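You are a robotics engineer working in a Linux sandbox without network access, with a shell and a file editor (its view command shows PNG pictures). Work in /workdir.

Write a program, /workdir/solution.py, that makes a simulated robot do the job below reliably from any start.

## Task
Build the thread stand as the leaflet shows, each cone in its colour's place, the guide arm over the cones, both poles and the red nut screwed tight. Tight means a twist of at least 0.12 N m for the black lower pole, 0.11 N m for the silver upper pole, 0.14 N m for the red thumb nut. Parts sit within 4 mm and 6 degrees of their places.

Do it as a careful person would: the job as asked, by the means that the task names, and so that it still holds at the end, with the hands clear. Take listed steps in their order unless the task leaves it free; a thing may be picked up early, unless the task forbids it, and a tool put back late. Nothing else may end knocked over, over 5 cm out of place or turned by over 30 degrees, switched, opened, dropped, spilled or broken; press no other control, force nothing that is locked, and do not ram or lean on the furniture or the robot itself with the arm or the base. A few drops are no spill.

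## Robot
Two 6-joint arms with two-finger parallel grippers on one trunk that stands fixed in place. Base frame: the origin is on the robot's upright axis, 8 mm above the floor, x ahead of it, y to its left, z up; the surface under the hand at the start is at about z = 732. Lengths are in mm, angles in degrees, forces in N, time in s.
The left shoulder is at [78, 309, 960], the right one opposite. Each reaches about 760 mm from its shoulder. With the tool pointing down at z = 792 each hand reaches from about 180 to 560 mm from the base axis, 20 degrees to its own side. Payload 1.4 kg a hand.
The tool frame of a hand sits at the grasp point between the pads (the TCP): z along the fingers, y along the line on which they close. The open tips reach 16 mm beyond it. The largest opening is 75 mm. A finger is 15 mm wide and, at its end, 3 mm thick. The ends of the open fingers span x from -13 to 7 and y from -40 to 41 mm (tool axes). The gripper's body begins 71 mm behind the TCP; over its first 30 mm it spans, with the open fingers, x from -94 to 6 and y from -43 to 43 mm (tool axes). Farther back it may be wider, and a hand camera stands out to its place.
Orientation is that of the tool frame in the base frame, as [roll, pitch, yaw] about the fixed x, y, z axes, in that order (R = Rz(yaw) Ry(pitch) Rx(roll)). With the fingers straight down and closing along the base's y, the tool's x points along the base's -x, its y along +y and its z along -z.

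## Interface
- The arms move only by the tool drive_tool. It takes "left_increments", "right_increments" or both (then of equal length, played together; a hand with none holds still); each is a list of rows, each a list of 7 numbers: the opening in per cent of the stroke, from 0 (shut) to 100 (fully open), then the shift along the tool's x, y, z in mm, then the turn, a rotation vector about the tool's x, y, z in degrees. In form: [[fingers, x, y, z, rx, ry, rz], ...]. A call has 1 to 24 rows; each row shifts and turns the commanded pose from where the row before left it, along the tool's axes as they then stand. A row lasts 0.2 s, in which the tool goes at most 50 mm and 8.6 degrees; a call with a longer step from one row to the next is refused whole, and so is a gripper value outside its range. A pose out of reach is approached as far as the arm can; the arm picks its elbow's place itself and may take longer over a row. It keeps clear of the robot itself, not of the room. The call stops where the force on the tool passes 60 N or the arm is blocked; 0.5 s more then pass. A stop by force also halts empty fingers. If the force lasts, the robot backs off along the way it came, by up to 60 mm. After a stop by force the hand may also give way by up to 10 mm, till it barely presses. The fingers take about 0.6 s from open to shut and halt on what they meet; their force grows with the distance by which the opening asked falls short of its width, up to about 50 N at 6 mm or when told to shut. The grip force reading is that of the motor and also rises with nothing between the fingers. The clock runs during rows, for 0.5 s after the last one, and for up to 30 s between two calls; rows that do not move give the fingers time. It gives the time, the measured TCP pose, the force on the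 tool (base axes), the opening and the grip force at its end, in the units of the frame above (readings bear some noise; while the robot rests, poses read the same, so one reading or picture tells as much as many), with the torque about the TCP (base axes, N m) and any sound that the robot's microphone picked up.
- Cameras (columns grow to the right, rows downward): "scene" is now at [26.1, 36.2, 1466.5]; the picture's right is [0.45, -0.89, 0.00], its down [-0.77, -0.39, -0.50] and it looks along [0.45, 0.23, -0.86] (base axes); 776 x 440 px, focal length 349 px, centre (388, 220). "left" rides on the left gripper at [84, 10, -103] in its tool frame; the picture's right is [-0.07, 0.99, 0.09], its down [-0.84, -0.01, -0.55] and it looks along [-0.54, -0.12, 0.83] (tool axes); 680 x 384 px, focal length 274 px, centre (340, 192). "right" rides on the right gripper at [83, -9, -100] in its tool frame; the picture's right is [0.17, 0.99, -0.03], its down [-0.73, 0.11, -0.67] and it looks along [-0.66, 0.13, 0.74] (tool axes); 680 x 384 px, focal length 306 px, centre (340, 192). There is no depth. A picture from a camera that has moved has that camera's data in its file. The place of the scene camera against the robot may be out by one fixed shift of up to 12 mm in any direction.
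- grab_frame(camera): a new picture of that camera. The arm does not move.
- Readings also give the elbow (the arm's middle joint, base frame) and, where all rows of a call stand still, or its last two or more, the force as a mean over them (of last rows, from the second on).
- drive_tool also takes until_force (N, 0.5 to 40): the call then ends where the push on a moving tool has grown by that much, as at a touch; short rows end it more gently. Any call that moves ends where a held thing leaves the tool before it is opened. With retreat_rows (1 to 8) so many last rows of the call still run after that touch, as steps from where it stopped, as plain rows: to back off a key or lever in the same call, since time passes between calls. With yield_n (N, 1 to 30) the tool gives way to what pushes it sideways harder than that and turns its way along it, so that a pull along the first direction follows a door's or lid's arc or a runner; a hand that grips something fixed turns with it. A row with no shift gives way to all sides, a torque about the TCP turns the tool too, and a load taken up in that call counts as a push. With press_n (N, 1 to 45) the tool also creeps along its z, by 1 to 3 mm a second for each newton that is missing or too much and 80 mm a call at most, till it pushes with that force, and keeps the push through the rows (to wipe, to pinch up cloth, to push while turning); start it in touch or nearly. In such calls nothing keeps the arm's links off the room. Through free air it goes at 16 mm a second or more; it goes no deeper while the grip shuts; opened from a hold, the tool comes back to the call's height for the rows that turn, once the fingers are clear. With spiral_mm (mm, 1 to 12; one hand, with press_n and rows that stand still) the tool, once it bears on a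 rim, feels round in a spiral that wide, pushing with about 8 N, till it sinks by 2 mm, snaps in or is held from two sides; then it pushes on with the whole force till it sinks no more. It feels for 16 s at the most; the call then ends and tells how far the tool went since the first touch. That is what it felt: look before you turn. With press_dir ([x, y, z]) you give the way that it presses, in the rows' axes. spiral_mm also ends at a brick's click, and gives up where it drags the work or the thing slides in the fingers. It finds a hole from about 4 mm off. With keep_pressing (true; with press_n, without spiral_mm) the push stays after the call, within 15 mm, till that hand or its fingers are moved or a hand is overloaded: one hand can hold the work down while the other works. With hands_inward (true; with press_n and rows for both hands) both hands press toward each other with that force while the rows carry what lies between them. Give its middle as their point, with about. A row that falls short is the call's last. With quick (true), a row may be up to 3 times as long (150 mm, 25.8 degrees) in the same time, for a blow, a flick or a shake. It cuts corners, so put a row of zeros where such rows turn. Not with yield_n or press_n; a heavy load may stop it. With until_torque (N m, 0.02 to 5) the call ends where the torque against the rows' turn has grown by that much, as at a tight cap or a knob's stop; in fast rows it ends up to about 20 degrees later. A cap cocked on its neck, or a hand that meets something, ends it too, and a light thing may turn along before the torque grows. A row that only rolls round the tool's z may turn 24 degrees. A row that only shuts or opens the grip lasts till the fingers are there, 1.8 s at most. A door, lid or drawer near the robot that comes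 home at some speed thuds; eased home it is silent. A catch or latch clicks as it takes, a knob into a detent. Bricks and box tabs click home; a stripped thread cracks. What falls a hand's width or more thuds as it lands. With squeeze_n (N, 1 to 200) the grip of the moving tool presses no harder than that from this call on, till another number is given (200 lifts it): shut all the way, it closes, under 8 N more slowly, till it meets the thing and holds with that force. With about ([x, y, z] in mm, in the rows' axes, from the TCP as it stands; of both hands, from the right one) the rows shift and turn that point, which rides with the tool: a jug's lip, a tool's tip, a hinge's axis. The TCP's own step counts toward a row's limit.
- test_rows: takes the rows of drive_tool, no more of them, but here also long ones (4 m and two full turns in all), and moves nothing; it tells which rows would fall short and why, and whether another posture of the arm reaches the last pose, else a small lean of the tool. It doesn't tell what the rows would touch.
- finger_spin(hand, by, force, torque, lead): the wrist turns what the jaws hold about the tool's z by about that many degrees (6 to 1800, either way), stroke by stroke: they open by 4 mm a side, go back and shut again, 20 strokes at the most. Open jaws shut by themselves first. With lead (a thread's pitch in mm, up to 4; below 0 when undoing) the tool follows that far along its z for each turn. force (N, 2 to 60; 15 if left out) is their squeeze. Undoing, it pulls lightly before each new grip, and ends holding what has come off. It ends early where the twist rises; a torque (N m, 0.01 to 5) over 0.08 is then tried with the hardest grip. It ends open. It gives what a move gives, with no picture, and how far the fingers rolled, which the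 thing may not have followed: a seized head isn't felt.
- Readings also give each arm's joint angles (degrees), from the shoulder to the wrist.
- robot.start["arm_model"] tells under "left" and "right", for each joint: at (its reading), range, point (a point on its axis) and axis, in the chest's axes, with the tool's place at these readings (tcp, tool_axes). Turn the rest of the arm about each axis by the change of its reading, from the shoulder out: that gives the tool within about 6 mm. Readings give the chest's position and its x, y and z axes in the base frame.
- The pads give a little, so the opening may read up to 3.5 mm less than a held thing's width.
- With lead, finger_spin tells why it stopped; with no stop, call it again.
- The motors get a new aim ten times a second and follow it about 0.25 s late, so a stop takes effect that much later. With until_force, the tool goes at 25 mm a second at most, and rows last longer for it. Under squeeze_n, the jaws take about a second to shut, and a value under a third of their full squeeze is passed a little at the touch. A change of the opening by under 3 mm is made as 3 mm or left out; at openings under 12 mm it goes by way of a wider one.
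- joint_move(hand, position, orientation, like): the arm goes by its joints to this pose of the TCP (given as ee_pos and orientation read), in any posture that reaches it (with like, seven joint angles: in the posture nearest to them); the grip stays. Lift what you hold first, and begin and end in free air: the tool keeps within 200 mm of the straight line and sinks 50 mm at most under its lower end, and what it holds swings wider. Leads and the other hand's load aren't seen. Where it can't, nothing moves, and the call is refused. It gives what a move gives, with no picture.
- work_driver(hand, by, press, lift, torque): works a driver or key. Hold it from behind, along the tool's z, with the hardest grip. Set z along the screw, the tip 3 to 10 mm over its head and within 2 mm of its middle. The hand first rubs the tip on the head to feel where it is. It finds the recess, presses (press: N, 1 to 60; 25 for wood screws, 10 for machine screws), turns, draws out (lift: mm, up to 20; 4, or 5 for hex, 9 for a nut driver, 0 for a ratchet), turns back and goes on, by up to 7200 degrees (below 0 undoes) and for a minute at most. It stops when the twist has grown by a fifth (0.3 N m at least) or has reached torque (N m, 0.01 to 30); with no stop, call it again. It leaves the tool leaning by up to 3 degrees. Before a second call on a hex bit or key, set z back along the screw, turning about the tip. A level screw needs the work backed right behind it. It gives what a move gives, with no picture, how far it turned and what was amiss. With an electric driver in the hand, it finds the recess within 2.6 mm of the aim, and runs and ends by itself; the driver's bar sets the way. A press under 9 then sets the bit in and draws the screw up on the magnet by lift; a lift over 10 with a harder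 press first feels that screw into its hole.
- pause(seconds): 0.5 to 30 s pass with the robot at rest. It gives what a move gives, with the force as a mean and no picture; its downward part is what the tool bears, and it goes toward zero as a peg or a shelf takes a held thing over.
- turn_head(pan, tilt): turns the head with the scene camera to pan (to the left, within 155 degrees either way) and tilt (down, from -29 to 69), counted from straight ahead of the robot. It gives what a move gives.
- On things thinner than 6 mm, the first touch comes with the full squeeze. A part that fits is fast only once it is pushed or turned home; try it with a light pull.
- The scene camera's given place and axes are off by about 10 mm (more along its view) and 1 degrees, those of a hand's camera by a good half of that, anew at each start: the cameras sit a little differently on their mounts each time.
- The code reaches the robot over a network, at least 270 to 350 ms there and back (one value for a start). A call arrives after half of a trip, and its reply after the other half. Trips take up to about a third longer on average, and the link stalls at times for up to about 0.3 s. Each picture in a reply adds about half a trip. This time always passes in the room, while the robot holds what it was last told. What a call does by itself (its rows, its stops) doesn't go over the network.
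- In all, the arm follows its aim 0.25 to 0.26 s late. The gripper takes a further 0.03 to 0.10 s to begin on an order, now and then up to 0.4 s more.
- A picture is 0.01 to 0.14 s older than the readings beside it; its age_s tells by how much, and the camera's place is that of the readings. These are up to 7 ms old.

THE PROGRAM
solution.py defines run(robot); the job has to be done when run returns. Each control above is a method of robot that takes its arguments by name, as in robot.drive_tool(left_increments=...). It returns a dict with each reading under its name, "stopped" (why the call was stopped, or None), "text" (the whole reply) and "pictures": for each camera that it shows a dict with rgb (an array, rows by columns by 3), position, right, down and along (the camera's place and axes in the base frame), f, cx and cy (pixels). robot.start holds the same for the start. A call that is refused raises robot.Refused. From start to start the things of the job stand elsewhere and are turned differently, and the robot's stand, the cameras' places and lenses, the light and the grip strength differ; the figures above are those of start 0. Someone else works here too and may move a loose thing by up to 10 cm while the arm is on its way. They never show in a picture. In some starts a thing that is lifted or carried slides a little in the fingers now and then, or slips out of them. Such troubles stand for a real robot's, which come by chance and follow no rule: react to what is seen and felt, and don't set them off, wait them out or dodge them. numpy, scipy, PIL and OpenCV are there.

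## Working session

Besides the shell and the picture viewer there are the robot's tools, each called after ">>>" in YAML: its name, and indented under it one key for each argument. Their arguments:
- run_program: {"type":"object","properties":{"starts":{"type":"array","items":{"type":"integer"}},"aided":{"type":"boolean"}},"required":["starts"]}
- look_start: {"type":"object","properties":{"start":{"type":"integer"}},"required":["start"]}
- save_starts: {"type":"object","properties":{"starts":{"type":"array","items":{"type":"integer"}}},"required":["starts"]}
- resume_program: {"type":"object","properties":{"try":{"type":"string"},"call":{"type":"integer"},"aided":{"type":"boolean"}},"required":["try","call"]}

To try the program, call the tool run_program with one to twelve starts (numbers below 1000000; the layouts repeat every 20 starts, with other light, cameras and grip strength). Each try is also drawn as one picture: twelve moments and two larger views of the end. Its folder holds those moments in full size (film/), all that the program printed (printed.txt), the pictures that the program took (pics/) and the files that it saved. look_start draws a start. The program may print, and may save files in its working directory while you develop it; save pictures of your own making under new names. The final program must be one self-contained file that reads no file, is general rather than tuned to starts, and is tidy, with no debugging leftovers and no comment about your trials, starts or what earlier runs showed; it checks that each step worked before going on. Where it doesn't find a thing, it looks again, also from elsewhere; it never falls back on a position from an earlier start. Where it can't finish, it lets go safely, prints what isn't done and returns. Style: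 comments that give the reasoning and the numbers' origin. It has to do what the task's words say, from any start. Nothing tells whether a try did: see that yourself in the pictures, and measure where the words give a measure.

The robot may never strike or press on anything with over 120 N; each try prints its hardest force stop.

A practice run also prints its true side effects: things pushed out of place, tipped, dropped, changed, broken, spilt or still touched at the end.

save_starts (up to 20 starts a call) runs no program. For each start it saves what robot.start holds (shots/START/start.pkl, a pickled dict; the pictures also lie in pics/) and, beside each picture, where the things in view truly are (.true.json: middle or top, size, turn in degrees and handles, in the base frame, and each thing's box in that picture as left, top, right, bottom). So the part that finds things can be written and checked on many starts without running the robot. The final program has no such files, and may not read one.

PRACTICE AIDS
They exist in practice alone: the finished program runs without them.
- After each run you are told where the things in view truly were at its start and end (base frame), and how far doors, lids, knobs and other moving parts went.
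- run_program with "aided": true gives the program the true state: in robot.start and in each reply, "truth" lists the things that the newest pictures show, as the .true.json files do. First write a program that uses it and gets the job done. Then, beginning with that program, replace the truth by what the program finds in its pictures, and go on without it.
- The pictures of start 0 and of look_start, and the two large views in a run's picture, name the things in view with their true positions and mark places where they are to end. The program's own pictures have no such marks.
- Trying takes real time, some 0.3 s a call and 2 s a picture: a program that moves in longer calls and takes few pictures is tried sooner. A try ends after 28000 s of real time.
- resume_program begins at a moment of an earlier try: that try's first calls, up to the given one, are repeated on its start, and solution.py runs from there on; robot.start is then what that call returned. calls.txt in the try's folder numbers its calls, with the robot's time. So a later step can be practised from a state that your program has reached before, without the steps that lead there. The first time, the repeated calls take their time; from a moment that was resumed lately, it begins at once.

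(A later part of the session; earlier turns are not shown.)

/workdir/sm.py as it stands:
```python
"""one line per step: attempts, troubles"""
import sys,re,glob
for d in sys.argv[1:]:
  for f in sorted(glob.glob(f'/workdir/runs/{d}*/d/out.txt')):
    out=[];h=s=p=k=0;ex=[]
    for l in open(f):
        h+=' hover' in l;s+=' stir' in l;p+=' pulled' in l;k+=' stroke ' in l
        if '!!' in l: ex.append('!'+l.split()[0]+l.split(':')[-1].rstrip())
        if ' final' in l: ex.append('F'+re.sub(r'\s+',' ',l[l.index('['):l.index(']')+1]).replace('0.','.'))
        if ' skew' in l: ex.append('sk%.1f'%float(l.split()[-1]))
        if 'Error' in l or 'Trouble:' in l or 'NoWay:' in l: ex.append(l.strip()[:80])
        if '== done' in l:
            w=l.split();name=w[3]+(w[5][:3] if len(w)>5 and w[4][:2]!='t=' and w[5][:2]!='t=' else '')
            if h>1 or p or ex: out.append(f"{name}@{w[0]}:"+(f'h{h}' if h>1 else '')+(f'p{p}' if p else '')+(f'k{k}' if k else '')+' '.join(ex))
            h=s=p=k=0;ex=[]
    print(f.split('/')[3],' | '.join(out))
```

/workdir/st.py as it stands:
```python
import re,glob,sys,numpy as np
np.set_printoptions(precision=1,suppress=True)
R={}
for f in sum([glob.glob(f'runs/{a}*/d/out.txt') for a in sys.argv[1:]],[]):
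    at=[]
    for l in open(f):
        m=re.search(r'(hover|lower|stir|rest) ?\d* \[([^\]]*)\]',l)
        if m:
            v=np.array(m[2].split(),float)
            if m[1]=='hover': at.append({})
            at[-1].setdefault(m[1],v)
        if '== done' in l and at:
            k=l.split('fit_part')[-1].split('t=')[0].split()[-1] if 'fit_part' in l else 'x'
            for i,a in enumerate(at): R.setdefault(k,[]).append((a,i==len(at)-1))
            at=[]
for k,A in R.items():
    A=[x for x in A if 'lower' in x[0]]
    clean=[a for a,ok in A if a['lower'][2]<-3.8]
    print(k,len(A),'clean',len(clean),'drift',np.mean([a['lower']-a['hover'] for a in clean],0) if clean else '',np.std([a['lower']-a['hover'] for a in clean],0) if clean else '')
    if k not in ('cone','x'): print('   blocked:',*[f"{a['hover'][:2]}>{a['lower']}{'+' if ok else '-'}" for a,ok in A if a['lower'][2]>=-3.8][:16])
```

```bash
cd /workdir; cat src/f_motion.py
```

```text
# ----------------------------------------------------------------------------
# Moving without touching anything.
# ----------------------------------------------------------------------------
class Trouble(Exception):
    """A step didn't work; the caller looks again and retries it."""


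class NoWay(Trouble):
    """An arm has no free way to a pose; nothing has moved."""


class Room:
    """All that one arm has to keep clear of, as points, frozen at this moment."""

    def __init__(self, world, hand, without=(), close_work=False, reserved=()):
        """For close work the other arm is taken to be out of the way, and the fingers, which then move
        slowly and under the camera, need a third of the clearance. reserved: more bodies to avoid."""
        self.world, self.hand, self.arm, self.close_work = world, hand, world.arms[hand], close_work
        things = [t for t in world.things if t not in without and t.root().parent is not self.arm]
        # A thing that is missed may still be where it was, until it is found again.
        missed = [body for kind, body in world.missed.items() if len(world.all(kind)) < KIT[kind] and not close_work]
        bodies = [*bodies_of(things), *missed, *reserved, *world.robot_bodies([] if close_work else [OTHER[hand]])]
        self.points = np.vstack([apply(T, shape.cloud * scale) for shape, T, scale in bodies])
        self.squares, self.floor = (self.points ** 2).sum(1), world.table_z() + world.unseen_height
        held = world.held(hand)
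        self.load = [] if held is None or held in without else [(held.shape, held.relative(), held.scale())]

    def clearance(self, bodies, enough=60.0):
        """The least distance of some bodies from the room, or enough if it is more."""
        for shape, T, scale in bodies:
            middle = apply(T, shape.middle * scale)
            enough = min(enough, (shape.cloud @ T[2, :3]).min() * scale + T[2, 3] - self.floor)
            reach = shape.radius * scale + max(enough, 0)
            P = self.points[self.squares - self.points @ (2 * middle) < reach ** 2 - middle @ middle]
            P = apply(inv(T), P) / scale
            P = P[((P > shape.low - max(enough, 0)) & (P < shape.high + max(enough, 0))).all(1)]
            if len(P):
                enough = min(enough, shape.distance(P).min() * scale)
        return enough

    def around(self, q, gap=None, enough=60.0):
        """The clearance of the arm and its load at these joint angles."""
        bodies = self.world.arm_bodies(self.hand, q, gap)[:-1]
        tool = bodies[2][1]
        if self.close_work:
            enough, bodies = 3 * self.clearance(bodies[:2], enough / 3), bodies[2:]
        return self.clearance(bodies + [(shape, tool @ T, scale) for shape, T, scale in self.load], enough)

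    def along(self, poses, gap=None, enough=60.0):
        """The least clearance on straight lines through some tool poses; -99 if out of reach."""
        for A, B in zip(poses, poses[1:]):
            for share in np.linspace(0, 1, int(max(apart(A, B)) / 12) + 2):
                q = self.arm.solve(between(A, B, share))
                if joint_room(q) < 0:
                    return -99.0
                enough = self.around(q, gap, enough)
                if enough < 0:
                    return enough
        return enough

    def route(self, start, goal, margin):
        """Joint angles to pass on the way, found by growing a tree from both ends, or None.
        The margin that is asked grows from what there is at the ends."""
        ends = [(self.arm.pose(q)[:3, 3], min(0.7 * c, c - 1.5)) for q in (start, goal) for c in [self.around(q)]]
        random, trees = np.random.default_rng(0), [[[start]], [[goal]]]

        def spare(q):
            at = self.arm.pose(q)[:3, 3]
            return self.around(q) - min(margin, *(least + 0.007 * margin * norm(at - end) for end, least in ends))

        def passable(a, b):
            length, done = np.abs(b - a) @ LEVERS, 0.0
            while done < length:
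                more = spare(a + (b - a) * done / length)
                if more < 0:
                    return False
                done += more + 10
            return True

        def anywhere(wild):
            """Between the ends, with the shoulder leaning back, which lifts the hand and draws it in."""
            via = start + (goal - start) * np.clip(random.uniform(-0.3, 1.3), 0, 1)
            return via + wild * random.uniform(0.2, 1) * random.normal([0, -25, 0, 0, 0, 0], [20, 15, 20, 20, 15, 15])

        def onward(tree):
            """A short way on from a branch, mostly upward; that gets out of narrow places."""
            T = self.arm.pose(tree[random.integers(len(tree))][-1])
            return self.arm.solve(shifted(turned(T, Z * random.normal(0, 15), T[:3, 3]), random.normal(Z * 45, 40)))

        path = [start, goal] if passable(start, goal) else None
        for attempt in range(400):
            if path:
                break
            via = onward(trees[attempt % 2]) if attempt > 30 and attempt % 3 else anywhere(min(1, 0.3 + attempt / 60))
            if joint_room(via) < 0 or spare(via) < 0:
                continue
            links = []
            for tree in trees:
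                near = sorted(tree, key=lambda branch: np.abs(branch[-1] - via) @ LEVERS)[:3]
                link = next((branch for branch in near if passable(branch[-1], via)), None)
                if link:
                    tree.append(link + [via])
                    links.append(link)
            if len(links) == 2:
                path = links[0] + [via] + links[1][::-1]
        for i in range(len(path or ()) - 2, 0, -1):
            if passable(path[i - 1], path[i + 1]):
                del path[i]
        return path


LEVERS = np.array([700, 700, 500, 270, 200, 120]) * RAD     # mm that a degree of each joint moves the hand at most
SIGHT = unit([-0.35, 0, 0.94])      # in tool axes: where a hand's camera sees past the fingers
PARKED = {hand: pose(tool_turn(60 * side, 20), (200, 560 * side, 1030)) for hand, side in zip(HANDS, (1, -1))}


class Rig:
    """The robot's controls, with every reply and picture passed on to the world."""

    def __init__(self, robot):
        self.robot, self.reply, self.world = robot, robot.start, World(robot.start)
        self.arms = self.world.arms
        self.opening = {hand: arm.gap for hand, arm in self.arms.items()}       # as last asked, in mm
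        self.aims, self.holds = {}, {}

    def call(self, control, **arguments):
        try:
            self.reply = getattr(self.robot, control)(**arguments)
        except self.robot.Refused as refusal:
            raise Trouble("%s was refused: %s" % (control, refusal))
        for hand, arm in self.arms.items():
            arm.moved_to(read_pose(self.reply, hand))
            arm.gap = self.reply[hand + "_finger_gap"]
        return self.reply["stopped"]

    def picture(self, camera):
        return self.world.view(camera, self.robot.grab_frame(camera=camera)["pictures"][camera])

    def look(self, camera):
        view = self.picture(camera)
        view.found = keep_up(self.world, view)
        if view.found:
            find_missing(self.world, view)
        return view

    def rows(self, hand, angles):
        """The rows that lead through a series of joint readings."""
        poses, opening = [link_frames(hand, q)[6] for q in angles], min(100.0, 100 * self.opening[hand] / STROKE)
        steps = [inv(A) @ B for A, B in zip(poses, poses[1:])]
        return np.round([[opening, *step[:3, 3], *turn_of(step[:3, :3])] for step in steps], 3).tolist()

    def play(self, hand, rows, **options):
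        for first in range(0, len(rows), 24):
            if self.call("drive_tool", **{hand + "_increments": rows[first:first + 24]}, **options):
                break
        return self.reply["stopped"]

    def go(self, hand, T):
        """Take the tool to a pose by a free way. A narrow one is taken at half the speed, so as not to cut corners."""
        arm = self.arms[hand]
        goal = arm.solve(T)
        if joint_room(goal) < -2:
            raise NoWay("out of the %s arm's reach" % hand)
        room = Room(self.world, hand)
        for pace in (1.0, 0.5):
            path = room.route(arm.q, goal, 22 * pace)
            if path:
                break
        else:
            raise NoWay("no free way for the %s arm" % hand)
        angles = [self.aims.pop(hand, arm.q), arm.q]
        for a, b in zip(path, path[1:]):
            fine = [link_frames(hand, q)[6] for q in np.linspace(a, b, 9)]
            steps = 8 / pace * max(np.max(np.divide(apart(A, B), (40, 8))) for A, B in zip(fine, fine[1:]))
            angles += list(np.linspace(a, b, int(steps) + 2)[1:])
        if self.play(hand, self.rows(hand, angles)):
            raise Trouble("the %s arm was stopped: %s" % (hand, self.reply["stopped"]))

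    def line(self, hand, *goals, step=12.0, touching=False, **options):
        """Take the tool straight through some poses, step mm in a row. Returns why it was stopped, if it was.
        The soft arm presses with about 1.3 N for each mm that its aim lies beyond what it touches, so with
        touching that aim is remembered, and the next move begins by taking it back."""
        arm = self.arms[hand]
        angles = [self.aims.get(hand, arm.solve(arm.pose()))]
        for A, B in zip((arm.pose(angles[0]), *goals), goals):
            count = int(np.max(np.divide(apart(A, B), (step, min(1.5 * step, 7.5))))) + 1
            angles += [arm.solve(between(A, B, share)) for share in np.linspace(0, 1, count + 1)[1:]]
        if min(map(joint_room, angles[1:])) < min(-3, joint_room(arm.q) - 1):
            raise Trouble("out of the %s arm's reach" % hand)
        if self.aims.pop(hand, None) is not None or touching:
            arm.strain()
        if not self.play(hand, self.rows(hand, angles), **options) and touching:
            self.aims[hand] = angles[-1]
        return self.reply["stopped"]

    def relax(self, hand):
        """Stop pressing, or the hand would spring forward as it lets go."""
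        if hand in self.aims:
            self.line(hand, self.arms[hand].pose())

    def settle(self, hand, T, within=0.7, height=1.2):
        """Friction leaves the tool about a millimetre off its command, and a joint that breaks
        free overshoots, so add a part of what is missing until it is close, sideways and in height."""
        for _ in range(8):
            now = self.arms[hand].pose()
            if norm((T[:3, 3] - now[:3, 3]) / (within, within, height)) < 1 and apart(now, T)[1] < 1:
                break
            self.line(hand, between(now, T, 0.7))

    def fingers(self, hand, opening, **options):
        self.opening[hand] = opening
        self.play(hand, [[min(100.0, 100 * opening / STROKE), 0, 0, 0, 0, 0, 0]], **options)
        return self.arms[hand].gap

    def park(self, hand):
        if apart(self.arms[hand].pose(), PARKED[hand])[0] > 60:
            self.go(hand, PARKED[hand])

    def viewpoint(self, hand, point, yaw, pitch, distance):
        """The tool pose from which the hand's camera has a point well in its picture."""
        R = tool_turn(yaw, pitch)
        return pose(R, point - R @ (self.world.cameras[hand].relative()[:3, 3] + distance * SIGHT))
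```

```bash
cd /workdir; python3 sm.py 019; python3 st.py 019; awk '$1>280 && $1<395' runs/019_start134/d/out.txt | cut -c1-170
```

```text
019_start119 4low@205:k12F[.11 .41 .31] | 5spi@258:h2 | 18upp@766:k12F[.11 .38 .39] | 20nut@858:h2p1 | 22gui@1000:sk1.1 | 23nut@1051:k6F[-. .3 .59] | 24eye@1127:h4 | 26eye@1209:h2 | 27nut@1225:F[.29 .32]
019_start120 4low@208:k11F[.09 .77 .75] | 11cen@484:!425 the centre slipped out of the fingers | 13cen@573:h2 | 18upp@783:k10F[.61 .71] | 22gui@963:sk-0.7 sk1.0 | 23nut@1016:k5F[.28 .32] | 24eye@1059:h2 | 27nut@1211:F[.4 .52]
019_start129 3low@404:h7p6!166 the lower pole doesn't show in its seat !322 the lower pole doesn't show in its seat | 4low@484:k9F[.33 .62] | 5spi@557:h3 | 7spi@644:h2 | 11cen@799:h2 | 17upp@1017:h2p1 | 18upp@1104:k9F[.47 .52] | 22gui@1401:sk3.4 sk2.2 sk2.1 sk2.0 sk2.0 | 23nut@1455:k5F[.14 .36 .59] | 24eye@1505:h2 | 27nut@1630:F[.38 .3 ]
019_start133 4low@235:k11F[.36 .36] | 6spi@316:h2 | 7spi@375:h3 | 18upp@799:k11F[.25 .27 .32 .29] | 20nut@955:h6p6 | 22gui@1145:sk2.1 sk1.8 sk0.2 | 23nut@1196:k5F[.38 .32] | 24eye@1254:h2 | 27nut@1340:F[.4 .56]
019_start134 3low@170:h3p2 | 4low@267:k10F[.16 .3 .31] | end@1181:h56!392 the spindle doesn't find its seat !505 the spindle doesn't find its seat !616 the spindle doesn't find its seat !724 the spindle doesn't find its seat !831 the spindle doesn't find its seat !940 the spindle doesn't find its seat !1058 the spindle doesn't find its seat core.Trouble: the spindle doesn't find its seat
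019_start135 4low@215:k10F[.09 .53 .49] | 5spi@258:!234 the foot isn't where it was | 18upp@727:k10F[.48 .57] | 22gui@978:sk2.5 sk1.8 | 23nut@1008:k2F[.11 .23 .57 .52] | 27nut@1149:F[.5 .46]
019_start136 4low@228:k11F[.09 .13 .18 .1 .13 .22 .14 .01] F[.17 .29 .34] | 6spi@320:h2 | end@1359:k56F[ .02 .08 .12 -.02 .05 .06 -.02 .01] F[-.03 .1 .14 .06 .1 .17 .09 .06] F[ .06 .19 .12 -.04 .05 .07 .03 .01] !961 the upper pole doesn't get tight F[.03 .11 .1 . .02 .11 .13 .09] F[.08 .17 .2 .04 .03 .2 .14 .04] F[.13 .16 .17 .04 .01 .09 .05 .02] F[ .06 .09 .11 .03 .05 .06 -.01 .05] F[ .12 .09 .17 .07 .09 .11 .11 -.01] F[ .07 .15 .12 .15 -.14 .04 .06 .02] F[ .06 .17 .12 .07 .01 .14 .05 -.01] !1163 the upper pole doesn't get tight F[.11 .05 .1 .01 .06 .1 .11 .04] F[ .09 .12 .14 .06 -. .1 .05 .05] F[ .15 .1 .1 -.01 .09 .08 .06 .09] F[.05 .13 .14 .02 .1 .07 .01 .1 ] F[ .13 .17 .18 .1 .07 .2 .11 -.05] F[.02 .11 .05 .08 .09 .11 .16 .08] F[.09 .13 .14 .08 .08 .14 .08 .01] core.Trouble: the upper pole doesn't get tight
019_start137 4low@243:k10F[-.02 -.02 -.03 .04 .03 .06 .11 .16] F[.07 .23 .26 .23 .32 .18 .19 .24] | 18upp@815:k11F[.28 .28 .22 .23 .22 .1 .25 .24] | 22gui@1081:sk-0.5 sk1.5 | end@1088:!1082 out of the left arm's reach !1085 out of the left arm's reach core.NoWay: out of the left arm's reach
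019_start167 4low@216:k11F[.13 .23 .29 .17 .19 .25 .11 .17] F[.21 .26 .42 .22 .24 .21 .38 .24] | 5spi@267:h2 | 7spi@359:h2 | 11cen@533:!473 the centre is no longer where it was | 18upp@859:k11F[.15 .24 .09 .15 .15 .17 .11 .2 ] F[.06 .22 .17 .18 .25 .33 .13 .29] | 22gui@1074:sk2.3 sk0.6 | 23nut@1116:k4F[-.04 .18 .26 .41 .36] | 24eye@1166:h2 | 27nut@1289:F[.12 .07 .24 .17 .38 .39]
019_start7 4low@191:k9F[.19 .25 .24 .17 .24 .3 .28] | 6spi@302:h4 | 8dis@392:h2 | 18upp@801:k11F[.24 .25 .13 .17 .28 .21 .17 .19] | 22gui@1012:sk2.5 sk1.0 | 23nut@1062:k5F[.17 .05 .12 .24 .25 .39 .31] | end@1176:!1159 no hand can bring a eyelet to its seat !1163 no hand can bring a eyelet to its seat !1165 no hand can bring a eyelet to its seat !1167 no hand can bring a eyelet to its seat !1169 no hand can bring a eyelet to its seat !1171 no hand can bring a eyelet to its seat !1173 no hand can bring a eyelet to its seat core.Trouble: no hand can bring a eyelet to its seat
pole 28 clean 13 drift [ 0.1  0.1 -9.5] [0.8 0.8 1.4]
   blocked: [-0.7 -0.4]>[ 2.1 -0.3 -1.3]+ [-1.3  0.5]>[-0.7 -0.1 -2.8]- [-1.2 -0.4]>[ 1.6 -1.4 -1. ]- [-0.7  0.2]>[-0.5 -0.3 -2.5]- [-0.9 -0.3]>[-0.4 -0.5 -1.6]- [-1.2 -0.5]>[-3.1 -0.6 -1.1]- [0.3 0.4]>[-2.7 -0.4 -1. ]- [-0.9  0.2]>[ 1.1 -0.8 -2.3]+ [-0.   0.2]>[-0.1  1.9 -2.1]- [-0.8  0.3]>[ 2.2 -1.7 -1.2]- [-1.4  0.7]>[ 2.9 -0.5 -0.5]- [-1.4 -0.7]>[ 0.6 -0.6 -3. ]+ [-0.6  0.5]>[-0.3 -0.3 -3. ]+ [-0.4  0.3]>[ 0.7  0.8 -2.7]+ [-0.5 -0.1]>[ 5.9  0.6 -0.4]+
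spindle 40 clean 20 drift [ 0.5 -0.1 -7.9] [0.9 0.8 1.3]
   blocked: [-0.8  0.4]>[-1.  -0.8 -2.8]+ [-0.8 -0.9]>[ 0.2 -0.6 -0.5]- [-2.9 -0.6]>[ 4.9 -1.2 -1.4]- [-0.4  0.3]>[ 5.6  1.2 -1.7]- [-0.7  0.3]>[ 1.3 -0.4 -1.4]- [-1.1 -0.4]>[ 1.8 -0.6 -2. ]+ [-2.2 -0.8]>[-1.7 -0.  -1.2]- [-1.4  0.3]>[-3.  -0.5 -2. ]- [-1.  -0.9]>[-1.6  0.6 -2.4]+ [ 1.7 -0.3]>[-0.1  1.8 -1.9]+ [ 0.1 -0.3]>[-0.8  0.3 -1.3]- [-1.7  0.1]>[-2.8 -0.7 -2.3]+ [-0.4  0.1]>[ 0.  -0.6 -3.3]+ [-1.3 -0.2]>[ 2.8  0.8 -2. ]- [-1.2 -0.4]>[-1.1 -1.2 -3.7]- [ 0.2 -0.1]>[ 1.2  0.1 -2. ]-
dish 28 clean 24 drift [ 0.3 -0.3 -8.6] [0.6 0.7 0.9]
   blocked: [-1.5 -0.1]>[3.9 0.4 0. ]+ [-0.4  0.5]>[ 2.7 -1.8  0.2]- [-0.8  0. ]>[ 2.4 -1.7 -0.4]+ [-0.4 -0.1]>[ 0.6  0.1 -2.5]+
centre 29 clean 24 drift [-0.4 -0.1 -8.6] [1.1 0.7 1.7]
   blocked: [ 0.3 -0.1]>[ 3.6 -2.6  0.1]- [-1.  -0.2]>[-0.6  0.9 -1.4]- [-0.8 -0.1]>[ 3.1  1.1 -1.2]+ [-0.3 -0.2]>[-0.3 -0.5 -3.5]+ [-1.3  0.7]>[ 0.3 -0.  -2. ]+
cone 27 clean 25 drift [-0.5 -0.  -8.8] [1.4 0.7 1.6]
arm 8 clean 8 drift [ 0.3 -0.3 -9.5] [0.4 0.8 1.2]
   blocked:
nut 14 clean 0 drift  
   blocked: [-1.   0.1]>[ 0.3 -0.7 -1.2]+ [-0.6 -0.4]>[ 0.9  1.  -2.1]+ [-0.6  0.2]>[ 0.1  1.1 -0.9]- [-0.7 -0. ]>[-0.  -0.5  0.6]- [-1.3 -0.9]>[ 1.1  1.7 -0.5]- [-0.8  0.9]>[-0.  -0.  -0.6]- [-2.1  0.2]>[-0.1 -0.1 -0.2]- [-0.4 -0.5]>[-0.3 -1.  -0.8]+ [-0.3 -0.1]>[ 1.4 -0.1 -2.7]+ [-1.5  0.1]>[-0.2  1.4 -2. ]+ [-0.4  0.1]>[ 0.1  0.3 -3. ]+ [-0.7  0.2]>[ 0.1  1.1 -1. ]- [-1.4  0. ]>[ 0.3 -0.9 -0.9]+ [-0.3  0.1]>[-0.7 -0.  -2. ]+
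eyelet 28 clean 18 drift [ 1.4  0.2 -7.7] [0.7 0.9 0.8]
   blocked: [-1.3  0.5]>[3.5 1.1 0.5]- [-1.1  0.5]>[ 1.4 -0.2 -0.6]+ [-1.2 -0.2]>[ 3.   0.1 -1.4]- [-0.6  0.1]>[-0.8  0.  -3.2]+ [-1.1 -0.3]>[ 5.8 -0.8  0.8]- [-2.6  0.3]>[-1.1 -0.3 -3.2]+ [-0.2 -0.4]>[4.7 1.7 0.4]- [-1. -0.]>[2.5 0.9 0.2]- [-2.2 -0.7]>[ 5.1 -0.1  0. ]- [-0.8 -0.2]>[ 4.   3.6 -0.5]-
x 56 clean 0 drift  
296    hover [0.01 0.32 5.76] m 1.00 F [5.1, -1.8, -1.0] 6.8
297    lower 6 [1.78 0.73 0.01] m 1.00 F [-2.7, 0.0, 4.4] 6.8
298    stir 6 [ 3.1   1.27 -5.1 ] m 1.00 F [7.0, -3.8, -2.2] 6.8
299    lower 19 [  2.93   1.29 -10.46] m 1.00 F [-5.6, 2.0, 8.3] 7.2
300    stir 19 [  5.64   0.93 -11.04] m 1.00 F [-9.4, 3.0, 6.0] 7.2
302 refit spindle 3.6 mm 3.7 deg 0.52>0.97
303 refit spindle 9.3 mm 5.7 deg 0.61>1.00
303    rest [-3.42 -0.01 -6.43] m 1.00 F [-4.5, 1.9, 4.4] 7.2
306 refit lower pole 1.3 mm 1.0 deg 0.38>0.72
312    hover [-1.08  0.32  2.68] m 0.98 F [1.4, -1.4, 0.4] 6.8
313    lower 6 [ 2.05 -0.41 -0.37] m 0.98 F [-2.2, 1.3, 3.5] 6.8
314    stir 6 [5.31 0.33 0.21] m 0.98 F [-3.6, 0.9, 2.9] 7.2
316 refit spindle 4.3 mm 4.2 deg 0.76>0.99
317    rest [ 1.81 -1.65  2.99] m 0.86 F [-5.0, 2.2, 0.9] 7.2
324    hover [-1.2  -0.67  3.24] m 1.00 F [-2.5, 0.8, 0.2] 7.2
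325    lower 6 [ 0.4  -0.79 -0.97] m 1.00 F [-5.3, 1.5, 3.4] 7.2
326    stir 6 [ 2.38 -1.58 -0.23] m 1.00 F [3.6, -2.0, 1.8] 7.2
328 refit spindle 0.6 mm 0.8 deg 0.85>1.00
329    rest [ 3.58 -2.48  2.94] m 0.93 F [-2.2, 0.6, -1.8] 7.2
339    hover [-0.47  0.39  3.17] m 1.00 F [-5.2, 2.4, 1.1] 7.2
340    lower 6 [ 2.28 -0.52 -1.02] m 1.00 F [0.0, 0.5, 3.8] 7.2
341    stir 6 [ 3.53  1.34 -0.34] m 1.00 F [4.0, -2.7, 0.6] 7.2
343 refit spindle 5.0 mm 5.0 deg 0.79>0.96
344    rest [-1.64  1.71  1.04] m 0.88 F [3.7, -1.4, -0.4] 7.2
353    hover [-1.73 -0.2   3.59] m 1.00 F [-0.5, 0.2, 0.5] 7.2
354    lower 6 [ 2.05  0.45 -1.93] m 1.00 F [-6.1, 2.3, 4.5] 7.2
355    stir 6 [ 0.13  1.42 -4.87] m 1.00 F [6.0, -2.1, -2.6] 7.2
356   > stopped in row 5 (left hand): the force on the tool changed by as much as was asked; the commanded pose now lies on the row's line, as far along as the tool got
356    lower 19 [  0.09   0.16 -10.45] m 1.00 F [-2.4, -0.7, 3.9] 7.2
357    stir 19 [  0.33   1.87 -12.53] m 1.00 F [-5.3, -0.4, 18.9] 7.2
360 refit spindle 3.6 mm 3.1 deg 0.58>0.90
360    rest [-2.17 -0.24 -8.58] m 0.89 F [-2.6, -0.2, 11.3] 7.2
363 refit spindle 1.5 mm 1.9 deg 0.79>0.95
370    hover [ 0.05 -0.58  2.07] m 1.00 F [-1.7, 0.5, 0.9] 7.2
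371    lower 6 [ 3.24 -0.86 -1.18] m 1.00 F [-2.3, 1.6, 3.5] 7.2
372    stir 6 [ 5.73  0.31 -0.48] m 1.00 F [3.1, -1.5, 2.0] 7.2
375 refit spindle 3.2 mm 2.3 deg 0.55>0.93
375    rest [ 4.07 -0.59  0.38] m 0.94 F [-1.1, 0.3, 0.4] 7.2
386    hover [-1.47  1.4   2.6 ] m 1.00 F [-3.8, 1.4, 1.9] 7.2
387    lower 6 [-1.75  0.39 -2.74] m 1.00 F [-8.2, 3.5, 8.9] 7.2
388    stir 6 [ 2.35 -1.76 -0.55] m 1.00 F [-0.5, -1.9, 3.8] 7.2
391    rest [ 2.54 -3.91  0.38] m 0.81 F [-1.3, 0.5, -0.1] 7.2
392 !! Trying again: the spindle doesn't find its seat
```

```bash
cd /workdir; ls runs/019_start134/d | sed -n '1,400p' | grep -E "^(o|)0(29[0-9]|30[0-9]|31[0-9]|35[0-9]|36[0-3])" | tr '\n' ' '; awk '$1>265 && $1<297' runs/019_start134/d/out.txt | cut -c1-200; cat mont.py
```

```text
0302_left.png 0303_right.png 0305_left.png 0306_right.png 0308_left.png 0316_left.png 0317_right.png 0319_left.png 0359_left.png 0360_right.png 0362_left.png 0363_right.png 267 == done 4 screw lower pole t=489 real 427 cpu 29
268 spindle [ 490.65 -129.28  749.52] 9 Hold(hand='left', height=60, bite=11, pitch=51, side=None) True
296    hover [0.01 0.32 5.76] m 1.00 F [5.1, -1.8, -1.0] 6.8
import sys,cv2,numpy as np
# mont.py out cols scale files...
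out,cols,sc=sys.argv[1],int(sys.argv[2]),float(sys.argv[3]); ims=[]
for f in sys.argv[4:]:
    crop=None
    if '@' in f: f,c=f.split('@'); crop=[int(v) for v in c.split(',')]
    import glob; f=sorted(glob.glob(f))[0]; im=cv2.imread(f)
    if crop: im=im[crop[1]:crop[3],crop[0]:crop[2]]
    im=cv2.resize(im,None,fx=sc,fy=sc,interpolation=cv2.INTER_CUBIC if sc>1 else cv2.INTER_AREA)
    cv2.putText(im,f.split('/')[-1][:-4],(4,14),0,0.45,(0,255,255),1); ims.append(im)
H=max(i.shape[0] for i in ims);W=max(i.shape[1] for i in ims)
M=np.zeros((H*-(-len(ims)//cols),W*cols,3),np.uint8)
for k,im in enumerate(ims): M[k//cols*H:k//cols*H+im.shape[0],k%cols*W:k%cols*W+im.shape[1]]=im
cv2.imwrite(out,M)
```

```bash
cd /workdir; cat src/b_shapes.py
```

```text
class Shape:
    """Solids, and the edges by which a camera knows them: the sides of round solids,
    circles (r, z, x, y) and straight lines. Faint edges help a fit but prove nothing."""

    def __init__(self, solids, sides=(), circles=(), lines=(), faint=(), step=5.0):
        self.solids, self.lines = solids, [(np.array(line, float), True) for line in lines]
        self.sides = [(s, True) for s in sides] + [(s, False) for s in faint if isinstance(s, Round)]
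        self.circles = [(c, True) for c in circles] + [(c, False) for c in faint if not isinstance(c, Round)]
        self.clouds = [s.cloud(step) for s in solids]
        self.cloud = np.vstack(self.clouds)
        self.low, self.high = self.cloud.min(0), self.cloud.max(0)
        self.middle = (self.low + self.high) / 2
        self.radius = norm(self.cloud - self.middle, axis=1).max()

    def distance(self, P):
        return np.min([s.distance(P) for s in self.solids], axis=0)

    def hides(self, P, eye, grow):
        hidden = np.zeros(len(P), bool)
        near = norm(np.cross(unit(P - eye), self.middle - eye), axis=1) < self.radius + grow + 1
        if near.any():
            hidden[near] = np.any([s.hides(P[near], eye, grow) for s in self.solids], axis=0)
        return hidden

    def edges(self, eye, pixel):
        """Points on the edges as seen from eye, their tangents, and which must show.
        pixel is the size of one in mm; circles of only a few are left out."""
        lines, found, step = list(self.lines), [], max(3.5 * pixel, self.radius / 22)
        for s, sure in self.sides:
            e = eye - s.at
            graze = (s.r0 + s.slope * (e[2] - s.z0)) / max(np.hypot(e[0], e[1]), 1e-6)
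            if abs(graze) < 0.95:
                for a in np.arctan2(e[1], e[0]) + np.array([-1, 1]) * np.arccos(graze):
                    out = np.array([np.cos(a), np.sin(a), 0])
                    lines.append((s.at + [out * s.r0 + Z * s.z0, out * s.r1 + Z * s.z1], sure))
        for (a, b), sure in lines:
            n = int(norm(b - a) / step) + 1
            found.append((a + np.outer((np.arange(n) + 0.5) / n, b - a), np.tile(unit(b - a), (n, 1)), [sure] * n))
        for (r, z, *at), sure in self.circles:
            P = ring(r, z, int(max(np.clip(3 * r / pixel, 10, 20), 2 * np.pi * r / step)) * (r > min(2 * pixel, 6)))
            found.append((P + [*(at or (0, 0)), 0], np.cross(Z, P) / r, np.full(len(P), sure)))
        return [np.concatenate(column) for column in zip(*found)]


def rim(outline, heights, trim=4.0):
    """The straight edges of an outline at some heights, without their rounded corners."""
    lines = []
    for a, b in zip(np.array(outline, float), np.roll(outline, -1, axis=0)):
        lines += [((*(a + trim * unit(b - a)), z), (*(b - trim * unit(b - a)), z)) for z in heights]
    return lines


def lathe(profile, sides, circles, faint=(), faint_sides=()):
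    solids = [Round(*piece) for piece in profile]
    return Shape(solids, [solids[i] for i in sides], circles, (), [*faint, *(solids[i] for i in faint_sides)], 4.0)


# ----------------------------------------------------------------------------
# The kit, measured by fitting these outlines to close pictures. A kit's size
# differs by some percent as a whole; that factor is estimated with the poses.
# Each part's origin is in the middle of its underside, z up.
# ----------------------------------------------------------------------------
FOOT_TOP, BOSS_TOP, STUD_TOP = 18.7, 28.4, 40.0
FOOT_HOLES = [(k * 84.2, -27.5) for k in (-1, 0, 1)]     # left to right, as the leaflet shows them
FOOT_STUD = (0.0, 45.9)
RACK_TOP, RACK_BLOCK_TOP = 20.9, 45.4
RACK_SPINDLES = [(x, -2.3, 7.5) for x in (-71.7, -23.9, 23.9)]
GUIDE_TOP, GUIDE_HUB_TOP = 4.4, 18.5
GUIDE_HOLES = [(k * 84.2, -36.8) for k in (-1, 0, 1)]
GUIDE_HUB = (0.0, 36.8)
LOWER_SHOULDER, LOWER_TOP = 119.0, 130.0
UPPER_SHOULDER, UPPER_TOP = 99.3, 128.0
SPINDLE_LENGTH, EYELET_STEM = 104.5, 4.3
SPINDLE_REST, CENTRE_REST, CONE_REST = 3.4, 36.0, 22.8      # heights over the foot's underside, once built
# How far a screwed part goes down over its stud, and how much of that takes turning.
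THREADS = {"lower pole": (11.6, 4.0), "upper pole": (9.4, 3.4), "nut": (9.6, 7.9)}
LEAFLET_UP = np.array([0, np.sin(30 * RAD), np.cos(30 * RAD)])   # it leans back by 30 degrees


def foot_shape():
    outline = [(-129.2, -68.9), (129.2, -68.9), (129.2, 10.6), (28.7, 67.9), (-28.7, 67.9), (-129.2, 10.6)]
    boss = Round(13.0, FOOT_TOP, 10.4, BOSS_TOP, *FOOT_STUD)
    stud = Round(3.3, BOSS_TOP, 3.3, STUD_TOP, *FOOT_STUD)
    return Shape([slab(outline, 0, FOOT_TOP), boss, stud], [stud], [(3.6, FOOT_TOP, *at) for at in FOOT_HOLES],
                 rim(outline, (0.3, FOOT_TOP)),
                 [(13.0, FOOT_TOP, *FOOT_STUD), (10.4, BOSS_TOP, *FOOT_STUD), (2.9, STUD_TOP, *FOOT_STUD)], step=7.0)


def rack_shape():
    board = [(-100.4, -98.0), (100.4, -98.0), (100.4, 98.0), (-100.4, 98.0)]
    block = [(-88.9, -15.7), (41.2, -15.7), (41.2, 11.2), (-88.9, 11.2)]
    return Shape([slab(board, 0, RACK_TOP), slab(block, RACK_TOP, RACK_BLOCK_TOP)], (),
                 [(4.3, RACK_TOP, x, -69.2) for x, _, _ in RACK_SPINDLES],
                 rim(board, (0, RACK_TOP)) + rim(block, (RACK_TOP, RACK_BLOCK_TOP))[:2], step=8.0)


def guide_shape():
    hub = Round(10.3, 0, 10.3, GUIDE_HUB_TOP, *GUIDE_HUB)
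    outline = [(-7.5, 30), (-7.5, -26.2), (-97.6, -26.2), (-97.6, -47.4), (97.6, -47.4), (97.6, -26.2),
               (7.5, -26.2), (7.5, 30)]
    return Shape([box(-97.6, 97.6, -47.4, -26.2, 0, GUIDE_TOP), box(-7.5, 7.5, -28, 30, 0, GUIDE_TOP), hub], [hub],
                 [(4.3, GUIDE_TOP, *at) for at in GUIDE_HOLES]
                 + [(r, z, *GUIDE_HUB) for r, z in ((10.3, GUIDE_HUB_TOP), (3.8, GUIDE_HUB_TOP), (10.3, 0.2))],
                 rim(outline, (0, GUIDE_TOP))[:-2], step=4.0)


def on_leaflet(points):
    """Points given across and up the sheet, in the leaflet's frame."""
    points = np.array(points, float)
    return points[:, :1] * X + points[:, 1:] * LEAFLET_UP


def leaflet_shape():
    sheet = on_leaflet([(-223.5, 6), (223.5, 6), (223.5, 324.5), (-223.5, 324.5)])
    plan = on_leaflet([(114, 29.5), (206.5, 29.5), (206.5, 58.5), (170, 79.5), (150, 79.5), (114, 58.5)])
    lines = [line for corners in (sheet, plan) for line in zip(corners, np.roll(corners, -1, axis=0))]
    return Shape([Hull([*sheet, (-223.5, 165, 0), (223.5, 165, 0)])], lines=lines, step=14.0)


CONE = lathe([(25.5, 0, 25.0, 9.6), (27.5, 9.6, 21.5, 93.2), (21.5, 93.2, 13.8, 98.0), (13.8, 98.0, 13.0, 104.8)],
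             [1], [(27.5, 9.6), (21.5, 93.2), (10.4, 104.8)], [(13.8, 98.0), (13.0, 104.8)])
SHAPES = {
    "foot": foot_shape(), "rack": rack_shape(), "guide arm": guide_shape(), "leaflet": leaflet_shape(),
    "teal cone": CONE, "orange cone": CONE, "cream cone": CONE,
    "dish": lathe([(37.0, 0, 37.0, 3.5), (10.1, 3.5, 10.1, 16.5)], [], [(37.0, 0), (37.0, 3.5)],
                  [(10.1, 16.5), (4.0, 16.5)]),
    "centre": lathe([(20.2, 0, 15.1, 28.4)], [], [(15.1, 28.4), (3.8, 28.4)], [(20.2, 0)], [0]),
    "eyelet": lathe([(3.8, 0, 3.8, 4.3), (6.9, 4.3, 6.9, 13.0)], [1], [(6.9, 4.3), (6.9, 13.0)],
                    [(3.8, 0), (2.5, 13.6), (2.5, -0.1)], [0]),
    "nut": lathe([(8.0, 0, 8.0, 5.1), (14.5, 5.1, 14.5, 15.6)], [1], [(14.5, 5.1), (14.5, 15.6), (3.6, 15.6)],
                 [(8.0, 0)], [0]),
    "spindle": lathe([(3.7, 0, 3.7, SPINDLE_LENGTH)], [0], [], [(3.7, 0.6), (3.7, SPINDLE_LENGTH - 0.6)]),
    "lower pole": lathe([(8.25, 0, 8.25, LOWER_SHOULDER), (3.65, LOWER_SHOULDER, 3.65, LOWER_TOP)], [0, 1],
                        [(8.25, 0), (8.25, LOWER_SHOULDER)], [(3.65, LOWER_TOP - 0.6)]),
    "upper pole": lathe([(7.5, 0, 7.5, UPPER_SHOULDER), (3.65, UPPER_SHOULDER, 3.65, UPPER_TOP)], [0, 1],
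                        [], [(7.5, 0), (7.5, UPPER_SHOULDER), (3.65, UPPER_TOP - 0.6)]),
}
CONES = ("teal cone", "orange cone", "cream cone")
STEEL = ("spindle", "upper pole")


def finger_shape(side):
    """A finger in tool axes, its pad at y = 0: a triangular plate, straight on the camera's
    side. Its outline was triangulated from pictures at different openings."""
    cuts = [(15.0, -5.3, 0, 2.8), (-12.2, -29.5, 1, 7.7), (-44.8, -62.0, 4, 21.5), (-57.0, -94.0, 5, 23.0)]
    solids = [Hull([(x, side * y, z) for z, back, *faces in pair for x in (back, 5.4) for y in faces])
              for pair in zip(cuts, cuts[1:])]
    line = np.array([(5.3, 21.5, -44.8), (5.3, 7.7, -12.2), (5.4, 2.75, 15.1), (5.1, 0.2, 14.7), (-5.3, 0.15, 14.8),
                     (-17.8, 0.2, 1.0), (-36.2, 1.4, -19.2)]) * [1, side, 1]
    return Shape(solids, lines=list(zip(line, line[1:])), step=9.0)


# The rest of the robot, from the task's figures and from pictures of it; a little generous.
FINGERS = {side: finger_shape(side) for side in (-1, 1)}
PALM = Shape([box(-95, 8, -50, 50, -82, -55), Round(31, -190, 31, -82, -44, 0)], step=14.0)
HOUSING = Shape([Hull([(x, y, z) for x, z in ((88.5, -105), (102.5, -121.5), (82, -138.5), (68, -122))
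                       for y in (-25, 25)]), box(-15, 75, -13, 13, -130, -117)], step=10.0)     # the camera on its rod
WRIST = Shape([box(-105, -30, -33, 33, 20, 106), box(-45, 38, -42, 42, -38, 45)], step=22.0)
FOREARM = Shape([box(-98, 35, -45, 45, -40, 70), box(-95, -25, -36, 36, 70, 245)], step=25.0)
UPPER_ARM = Shape([Round(52, -40, 48, 264)], step=28.0)
TRUNK = Shape([box(-80, 160, -450, 450, 865, 895), Round(40, 895, 40, 1400, -45, 0),
               Round(55, 895, 55, 1010, 60, 300), Round(55, 895, 55, 1010, 60, -300)], step=18.0)
TIP_CORNERS = [(-5.3, 0, 15), (5.4, 0, 15)]
STROKE = 75.0
```

```bash
cd /workdir; ls runs/019_start134/d | head -20 | tr '\n' ' '; ls runs/019_start134/d | wc -l; ls runs/019_start134/d | grep -E "^o0(29|30|31)" | tr '\n' ' '; python3 mont.py v/a.png 2 1.3 runs/019_start134/d/0302_left.png runs/019_start134/d/0303_right.png runs/019_start134/d/0359_left.png runs/019_start134/d/0360_right.png
```

```text
0000_left.png 0000_right.png 0000_scene.png 0003_scene.png 0005_scene.png 0007_scene.png 0009_left.png 0011_left.png 0013_left.png 0015_left.png 0017_left.png 0019_left.png 0021_left.png 0023_left.png 0027_right.png 0029_right.png 0031_right.png 0033_right.png 0035_right.png 0037_right.png 741
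o0302.jpg o0303.jpg o0305.jpg o0306.jpg o0308.jpg o0316.jpg o0317.jpg o0319.jpg 
```

View /workdir/v/a.png

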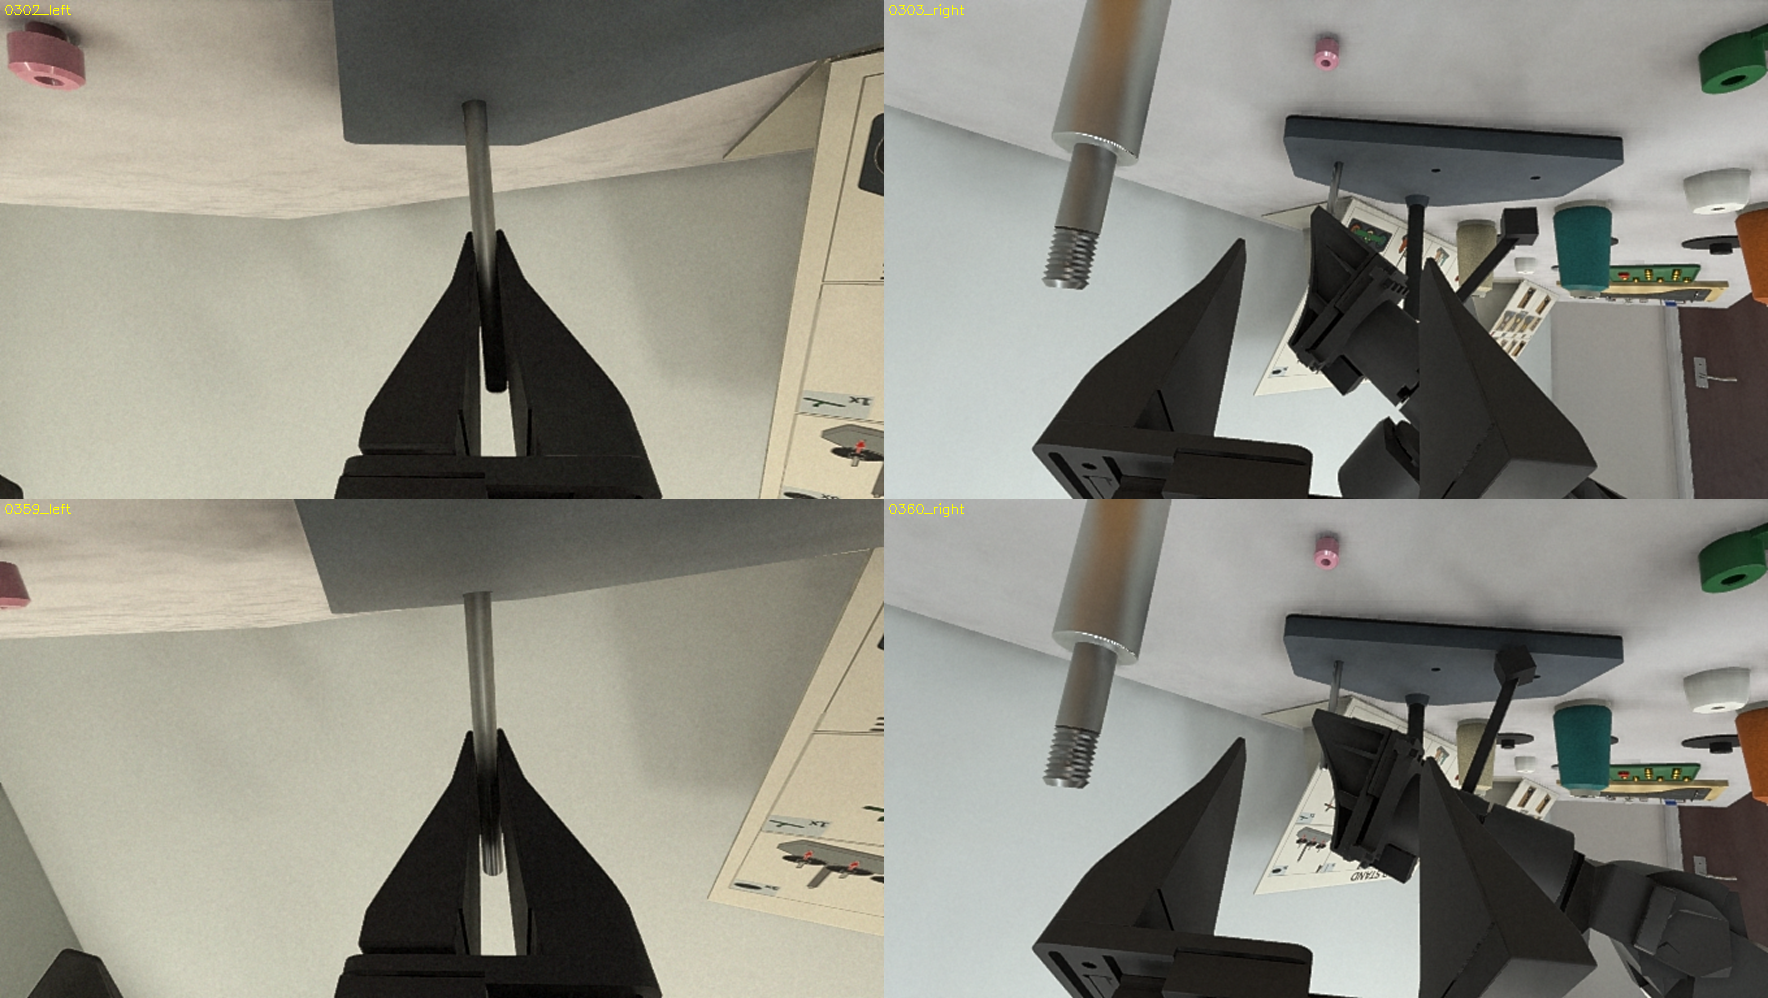

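```bash
cd /workdir; awk '$1>392 && $1<1190' runs/019_start134/d/out.txt | grep -E "hover|lower 6|lower 19|stir|rest" | sed -e 's/ m [0-9.]* F/ F/' | awk '{ $1=""; printf "%s |", $0; if ($2=="rest") print ""}' | sed -e 's/F \[[^]]*\] [0-9.]*//g' | cut -c1-220 | head -30
```

```text
 hover [-3.04 -0.01 0.87]  | lower 6 [-2.8 0.87 -0.19]  | stir 6 [2.15 0.75 1.72]  | rest [ 2.73 -0.34 5.25]  |
 hover [-1.13 0.21 3.7 ]  | lower 6 [-1.54 0.73 2.26]  | stir 6 [3.87 3.33 2.85]  | rest [5.75 2.39 7.82]  |
 hover [-1.61 -0.51 2.79]  | lower 6 [-1.12 -1.18 2.59]  | stir 6 [2.74 0.34 4.07]  | rest [ 4.34 -0.95 7.12]  |
 hover [-0.41 0.76 3.62]  | lower 6 [-0.49 1.5 0.92]  | stir 6 [4.04 1.09 5.39]  | rest [5.58 0.08 9.66]  |
 hover [-2.4 0.33 3.87]  | lower 6 [-2.62 0.15 2.07]  | stir 6 [2.27 1.1 4.14]  | rest [3.37 0.55 8.47]  |
 hover [-0.72 -0.79 3.26]  | lower 6 [-0.78 -1.58 2.26]  | stir 6 [3.42 1.02 3.91]  | rest [5.15 0.1 8.48]  |
 hover [-1.32 1.39 3.99]  | lower 6 [-1.29 1.04 3.76]  | stir 6 [2.78 3.35 4.77]  | rest [4.03 2.17 9.51]  |
 hover [-2.42 0.59 0.36]  | lower 6 [-3.83 2.12 -0.89]  | stir 6 [1.78 2.3 2.77]  | rest [ 2.77 -0.68 6.47]  |
 hover [-0.73 0.11 3.95]  | lower 6 [-0.99 0.48 2.84]  | stir 6 [3.08 0.88 3.74]  | rest [4.98 0.65 6.86]  |
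 hover [-0.83 -0.84 3.9 ]  | lower 6 [-1.61 0.02 1.29]  | stir 6 [3.07 1.49 2.31]  | rest [4.69 0.13 6.13]  |
 hover [-0.85 0.58 2.89]  | lower 6 [-0.65 0.4 0.99]  | stir 6 [4.22 1.61 3.68]  | rest [5.72 0.07 7.94]  |
 hover [-1.85 0.06 4.02]  | lower 6 [-1.77 1.01 1.53]  | stir 6 [2.42 2. 3.36]  | rest [4.06 0.79 7.64]  |
 hover [-0.23 -0.63 3.17]  | lower 6 [-0.49 -0.37 1.07]  | stir 6 [4.55 0.83 3.87]  | rest [6.64 0.13 8.63]  |
 hover [-1.86 1.48 2.25]  | lower 6 [-2.42 0.87 -0.38]  | stir 6 [2.49 3.21 2.27]  | rest [3.69 2.11 5.73]  |
 hover [-1.65 0.09 1.85]  | lower 6 [-2.36 0.09 0.81]  | stir 6 [2.17 0.98 2.86]  | rest [ 3.22 -0.34 6.7 ]  |
 hover [-1.57 0.22 3.09]  | lower 6 [-1.57 0.3 -0.19]  | stir 6 [ 1.67 -2.26 2.25]  | rest [ 2.9 -3.61 4.77]  |
 hover [-1.32 -0.17 2.56]  | lower 6 [-1.46 -0.73 -0.34]  | stir 6 [3.61 0.57 3. ]  | rest [ 4.67 -0.08 4.85]  |
 hover [-0.12 1.07 3.68]  | lower 6 [-0.2 0.77 2.84]  | stir 6 [4.23 1.31 4.34]  | rest [5.68 0.31 9.71]  |
 hover [-2.11 0.01 3.52]  | lower 6 [-2.85 0.05 -0.34]  | stir 6 [2.22 0.78 3.58]  | rest [ 3.28 -0.63 7.65]  |
 hover [-0.49 -0.7 3.83]  | lower 6 [-0.84 -0.27 1.1 ]  | stir 6 [4.24 1.58 1.87]  | rest [5.8 1.22 5.99]  |
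 hover [-2.23 1.23 3.21]  | lower 6 [-0.8 1.83 0.79]  | stir 6 [3.38 2.24 3.24]  | rest [4.64 1.39 7.12]  |
 hover [0.46 0.25 4.1 ]  | lower 6 [0.19 0.88 4.01]  | stir 6 [ 0.2 -2.45 1.86]  | rest [-1.22 -2.9 1.84]  |
 hover [-0.68 0.24 3.32]  | lower 6 [-0.78 -0.45 1.15]  | stir 6 [3.16 1.3 4.34]  | rest [ 3.94 -1.01 7.98]  |
 hover [-0.95 -0.09 3.69]  | lower 6 [-0.63 -1.11 -0.08]  | stir 6 [ 2.56 -2.25 2.46]  | rest [ 4. -2.46 5.38]  |
 hover [-0.8 0.29 2.93]  | lower 6 [-0.97 0.16 2.2 ]  | stir 6 [3.78 3.45 3.85]  | rest [5.17 2.75 8.07]  |
 hover [-2.72 0.03 2.3 ]  | lower 6 [-3.45 0.85 -0.09]  | stir 6 [0.4 0.63 2.14]  | rest [ 1.6 -0.55 5.5 ]  |
 hover [-0.58 0.13 3.53]  | lower 6 [-0.24 -1. 0.22]  | stir 6 [4.21 1.95 2.5 ]  | rest [5.96 0.36 7.72]  |
 hover [-1.15 0.95 3.78]  | lower 6 [-1.71 2.94 1.49]  | stir 6 [1.02 2.79 3.67]  | rest [2.16 2.61 7.49]  |
 hover [-1.19 -0.04 3.02]  | lower 6 [-1.53 -0.14 0.78]  | stir 6 [3.87 0.56 3.67]  | rest [ 5.07 -0.58 7.63]  |
 hover [-0.67 0.44 3.19]  | lower 6 [-0.75 0.94 1.96]  | stir 6 [2.55 0.91 4.87]  | rest [3.75 0.44 8.71]  |
```

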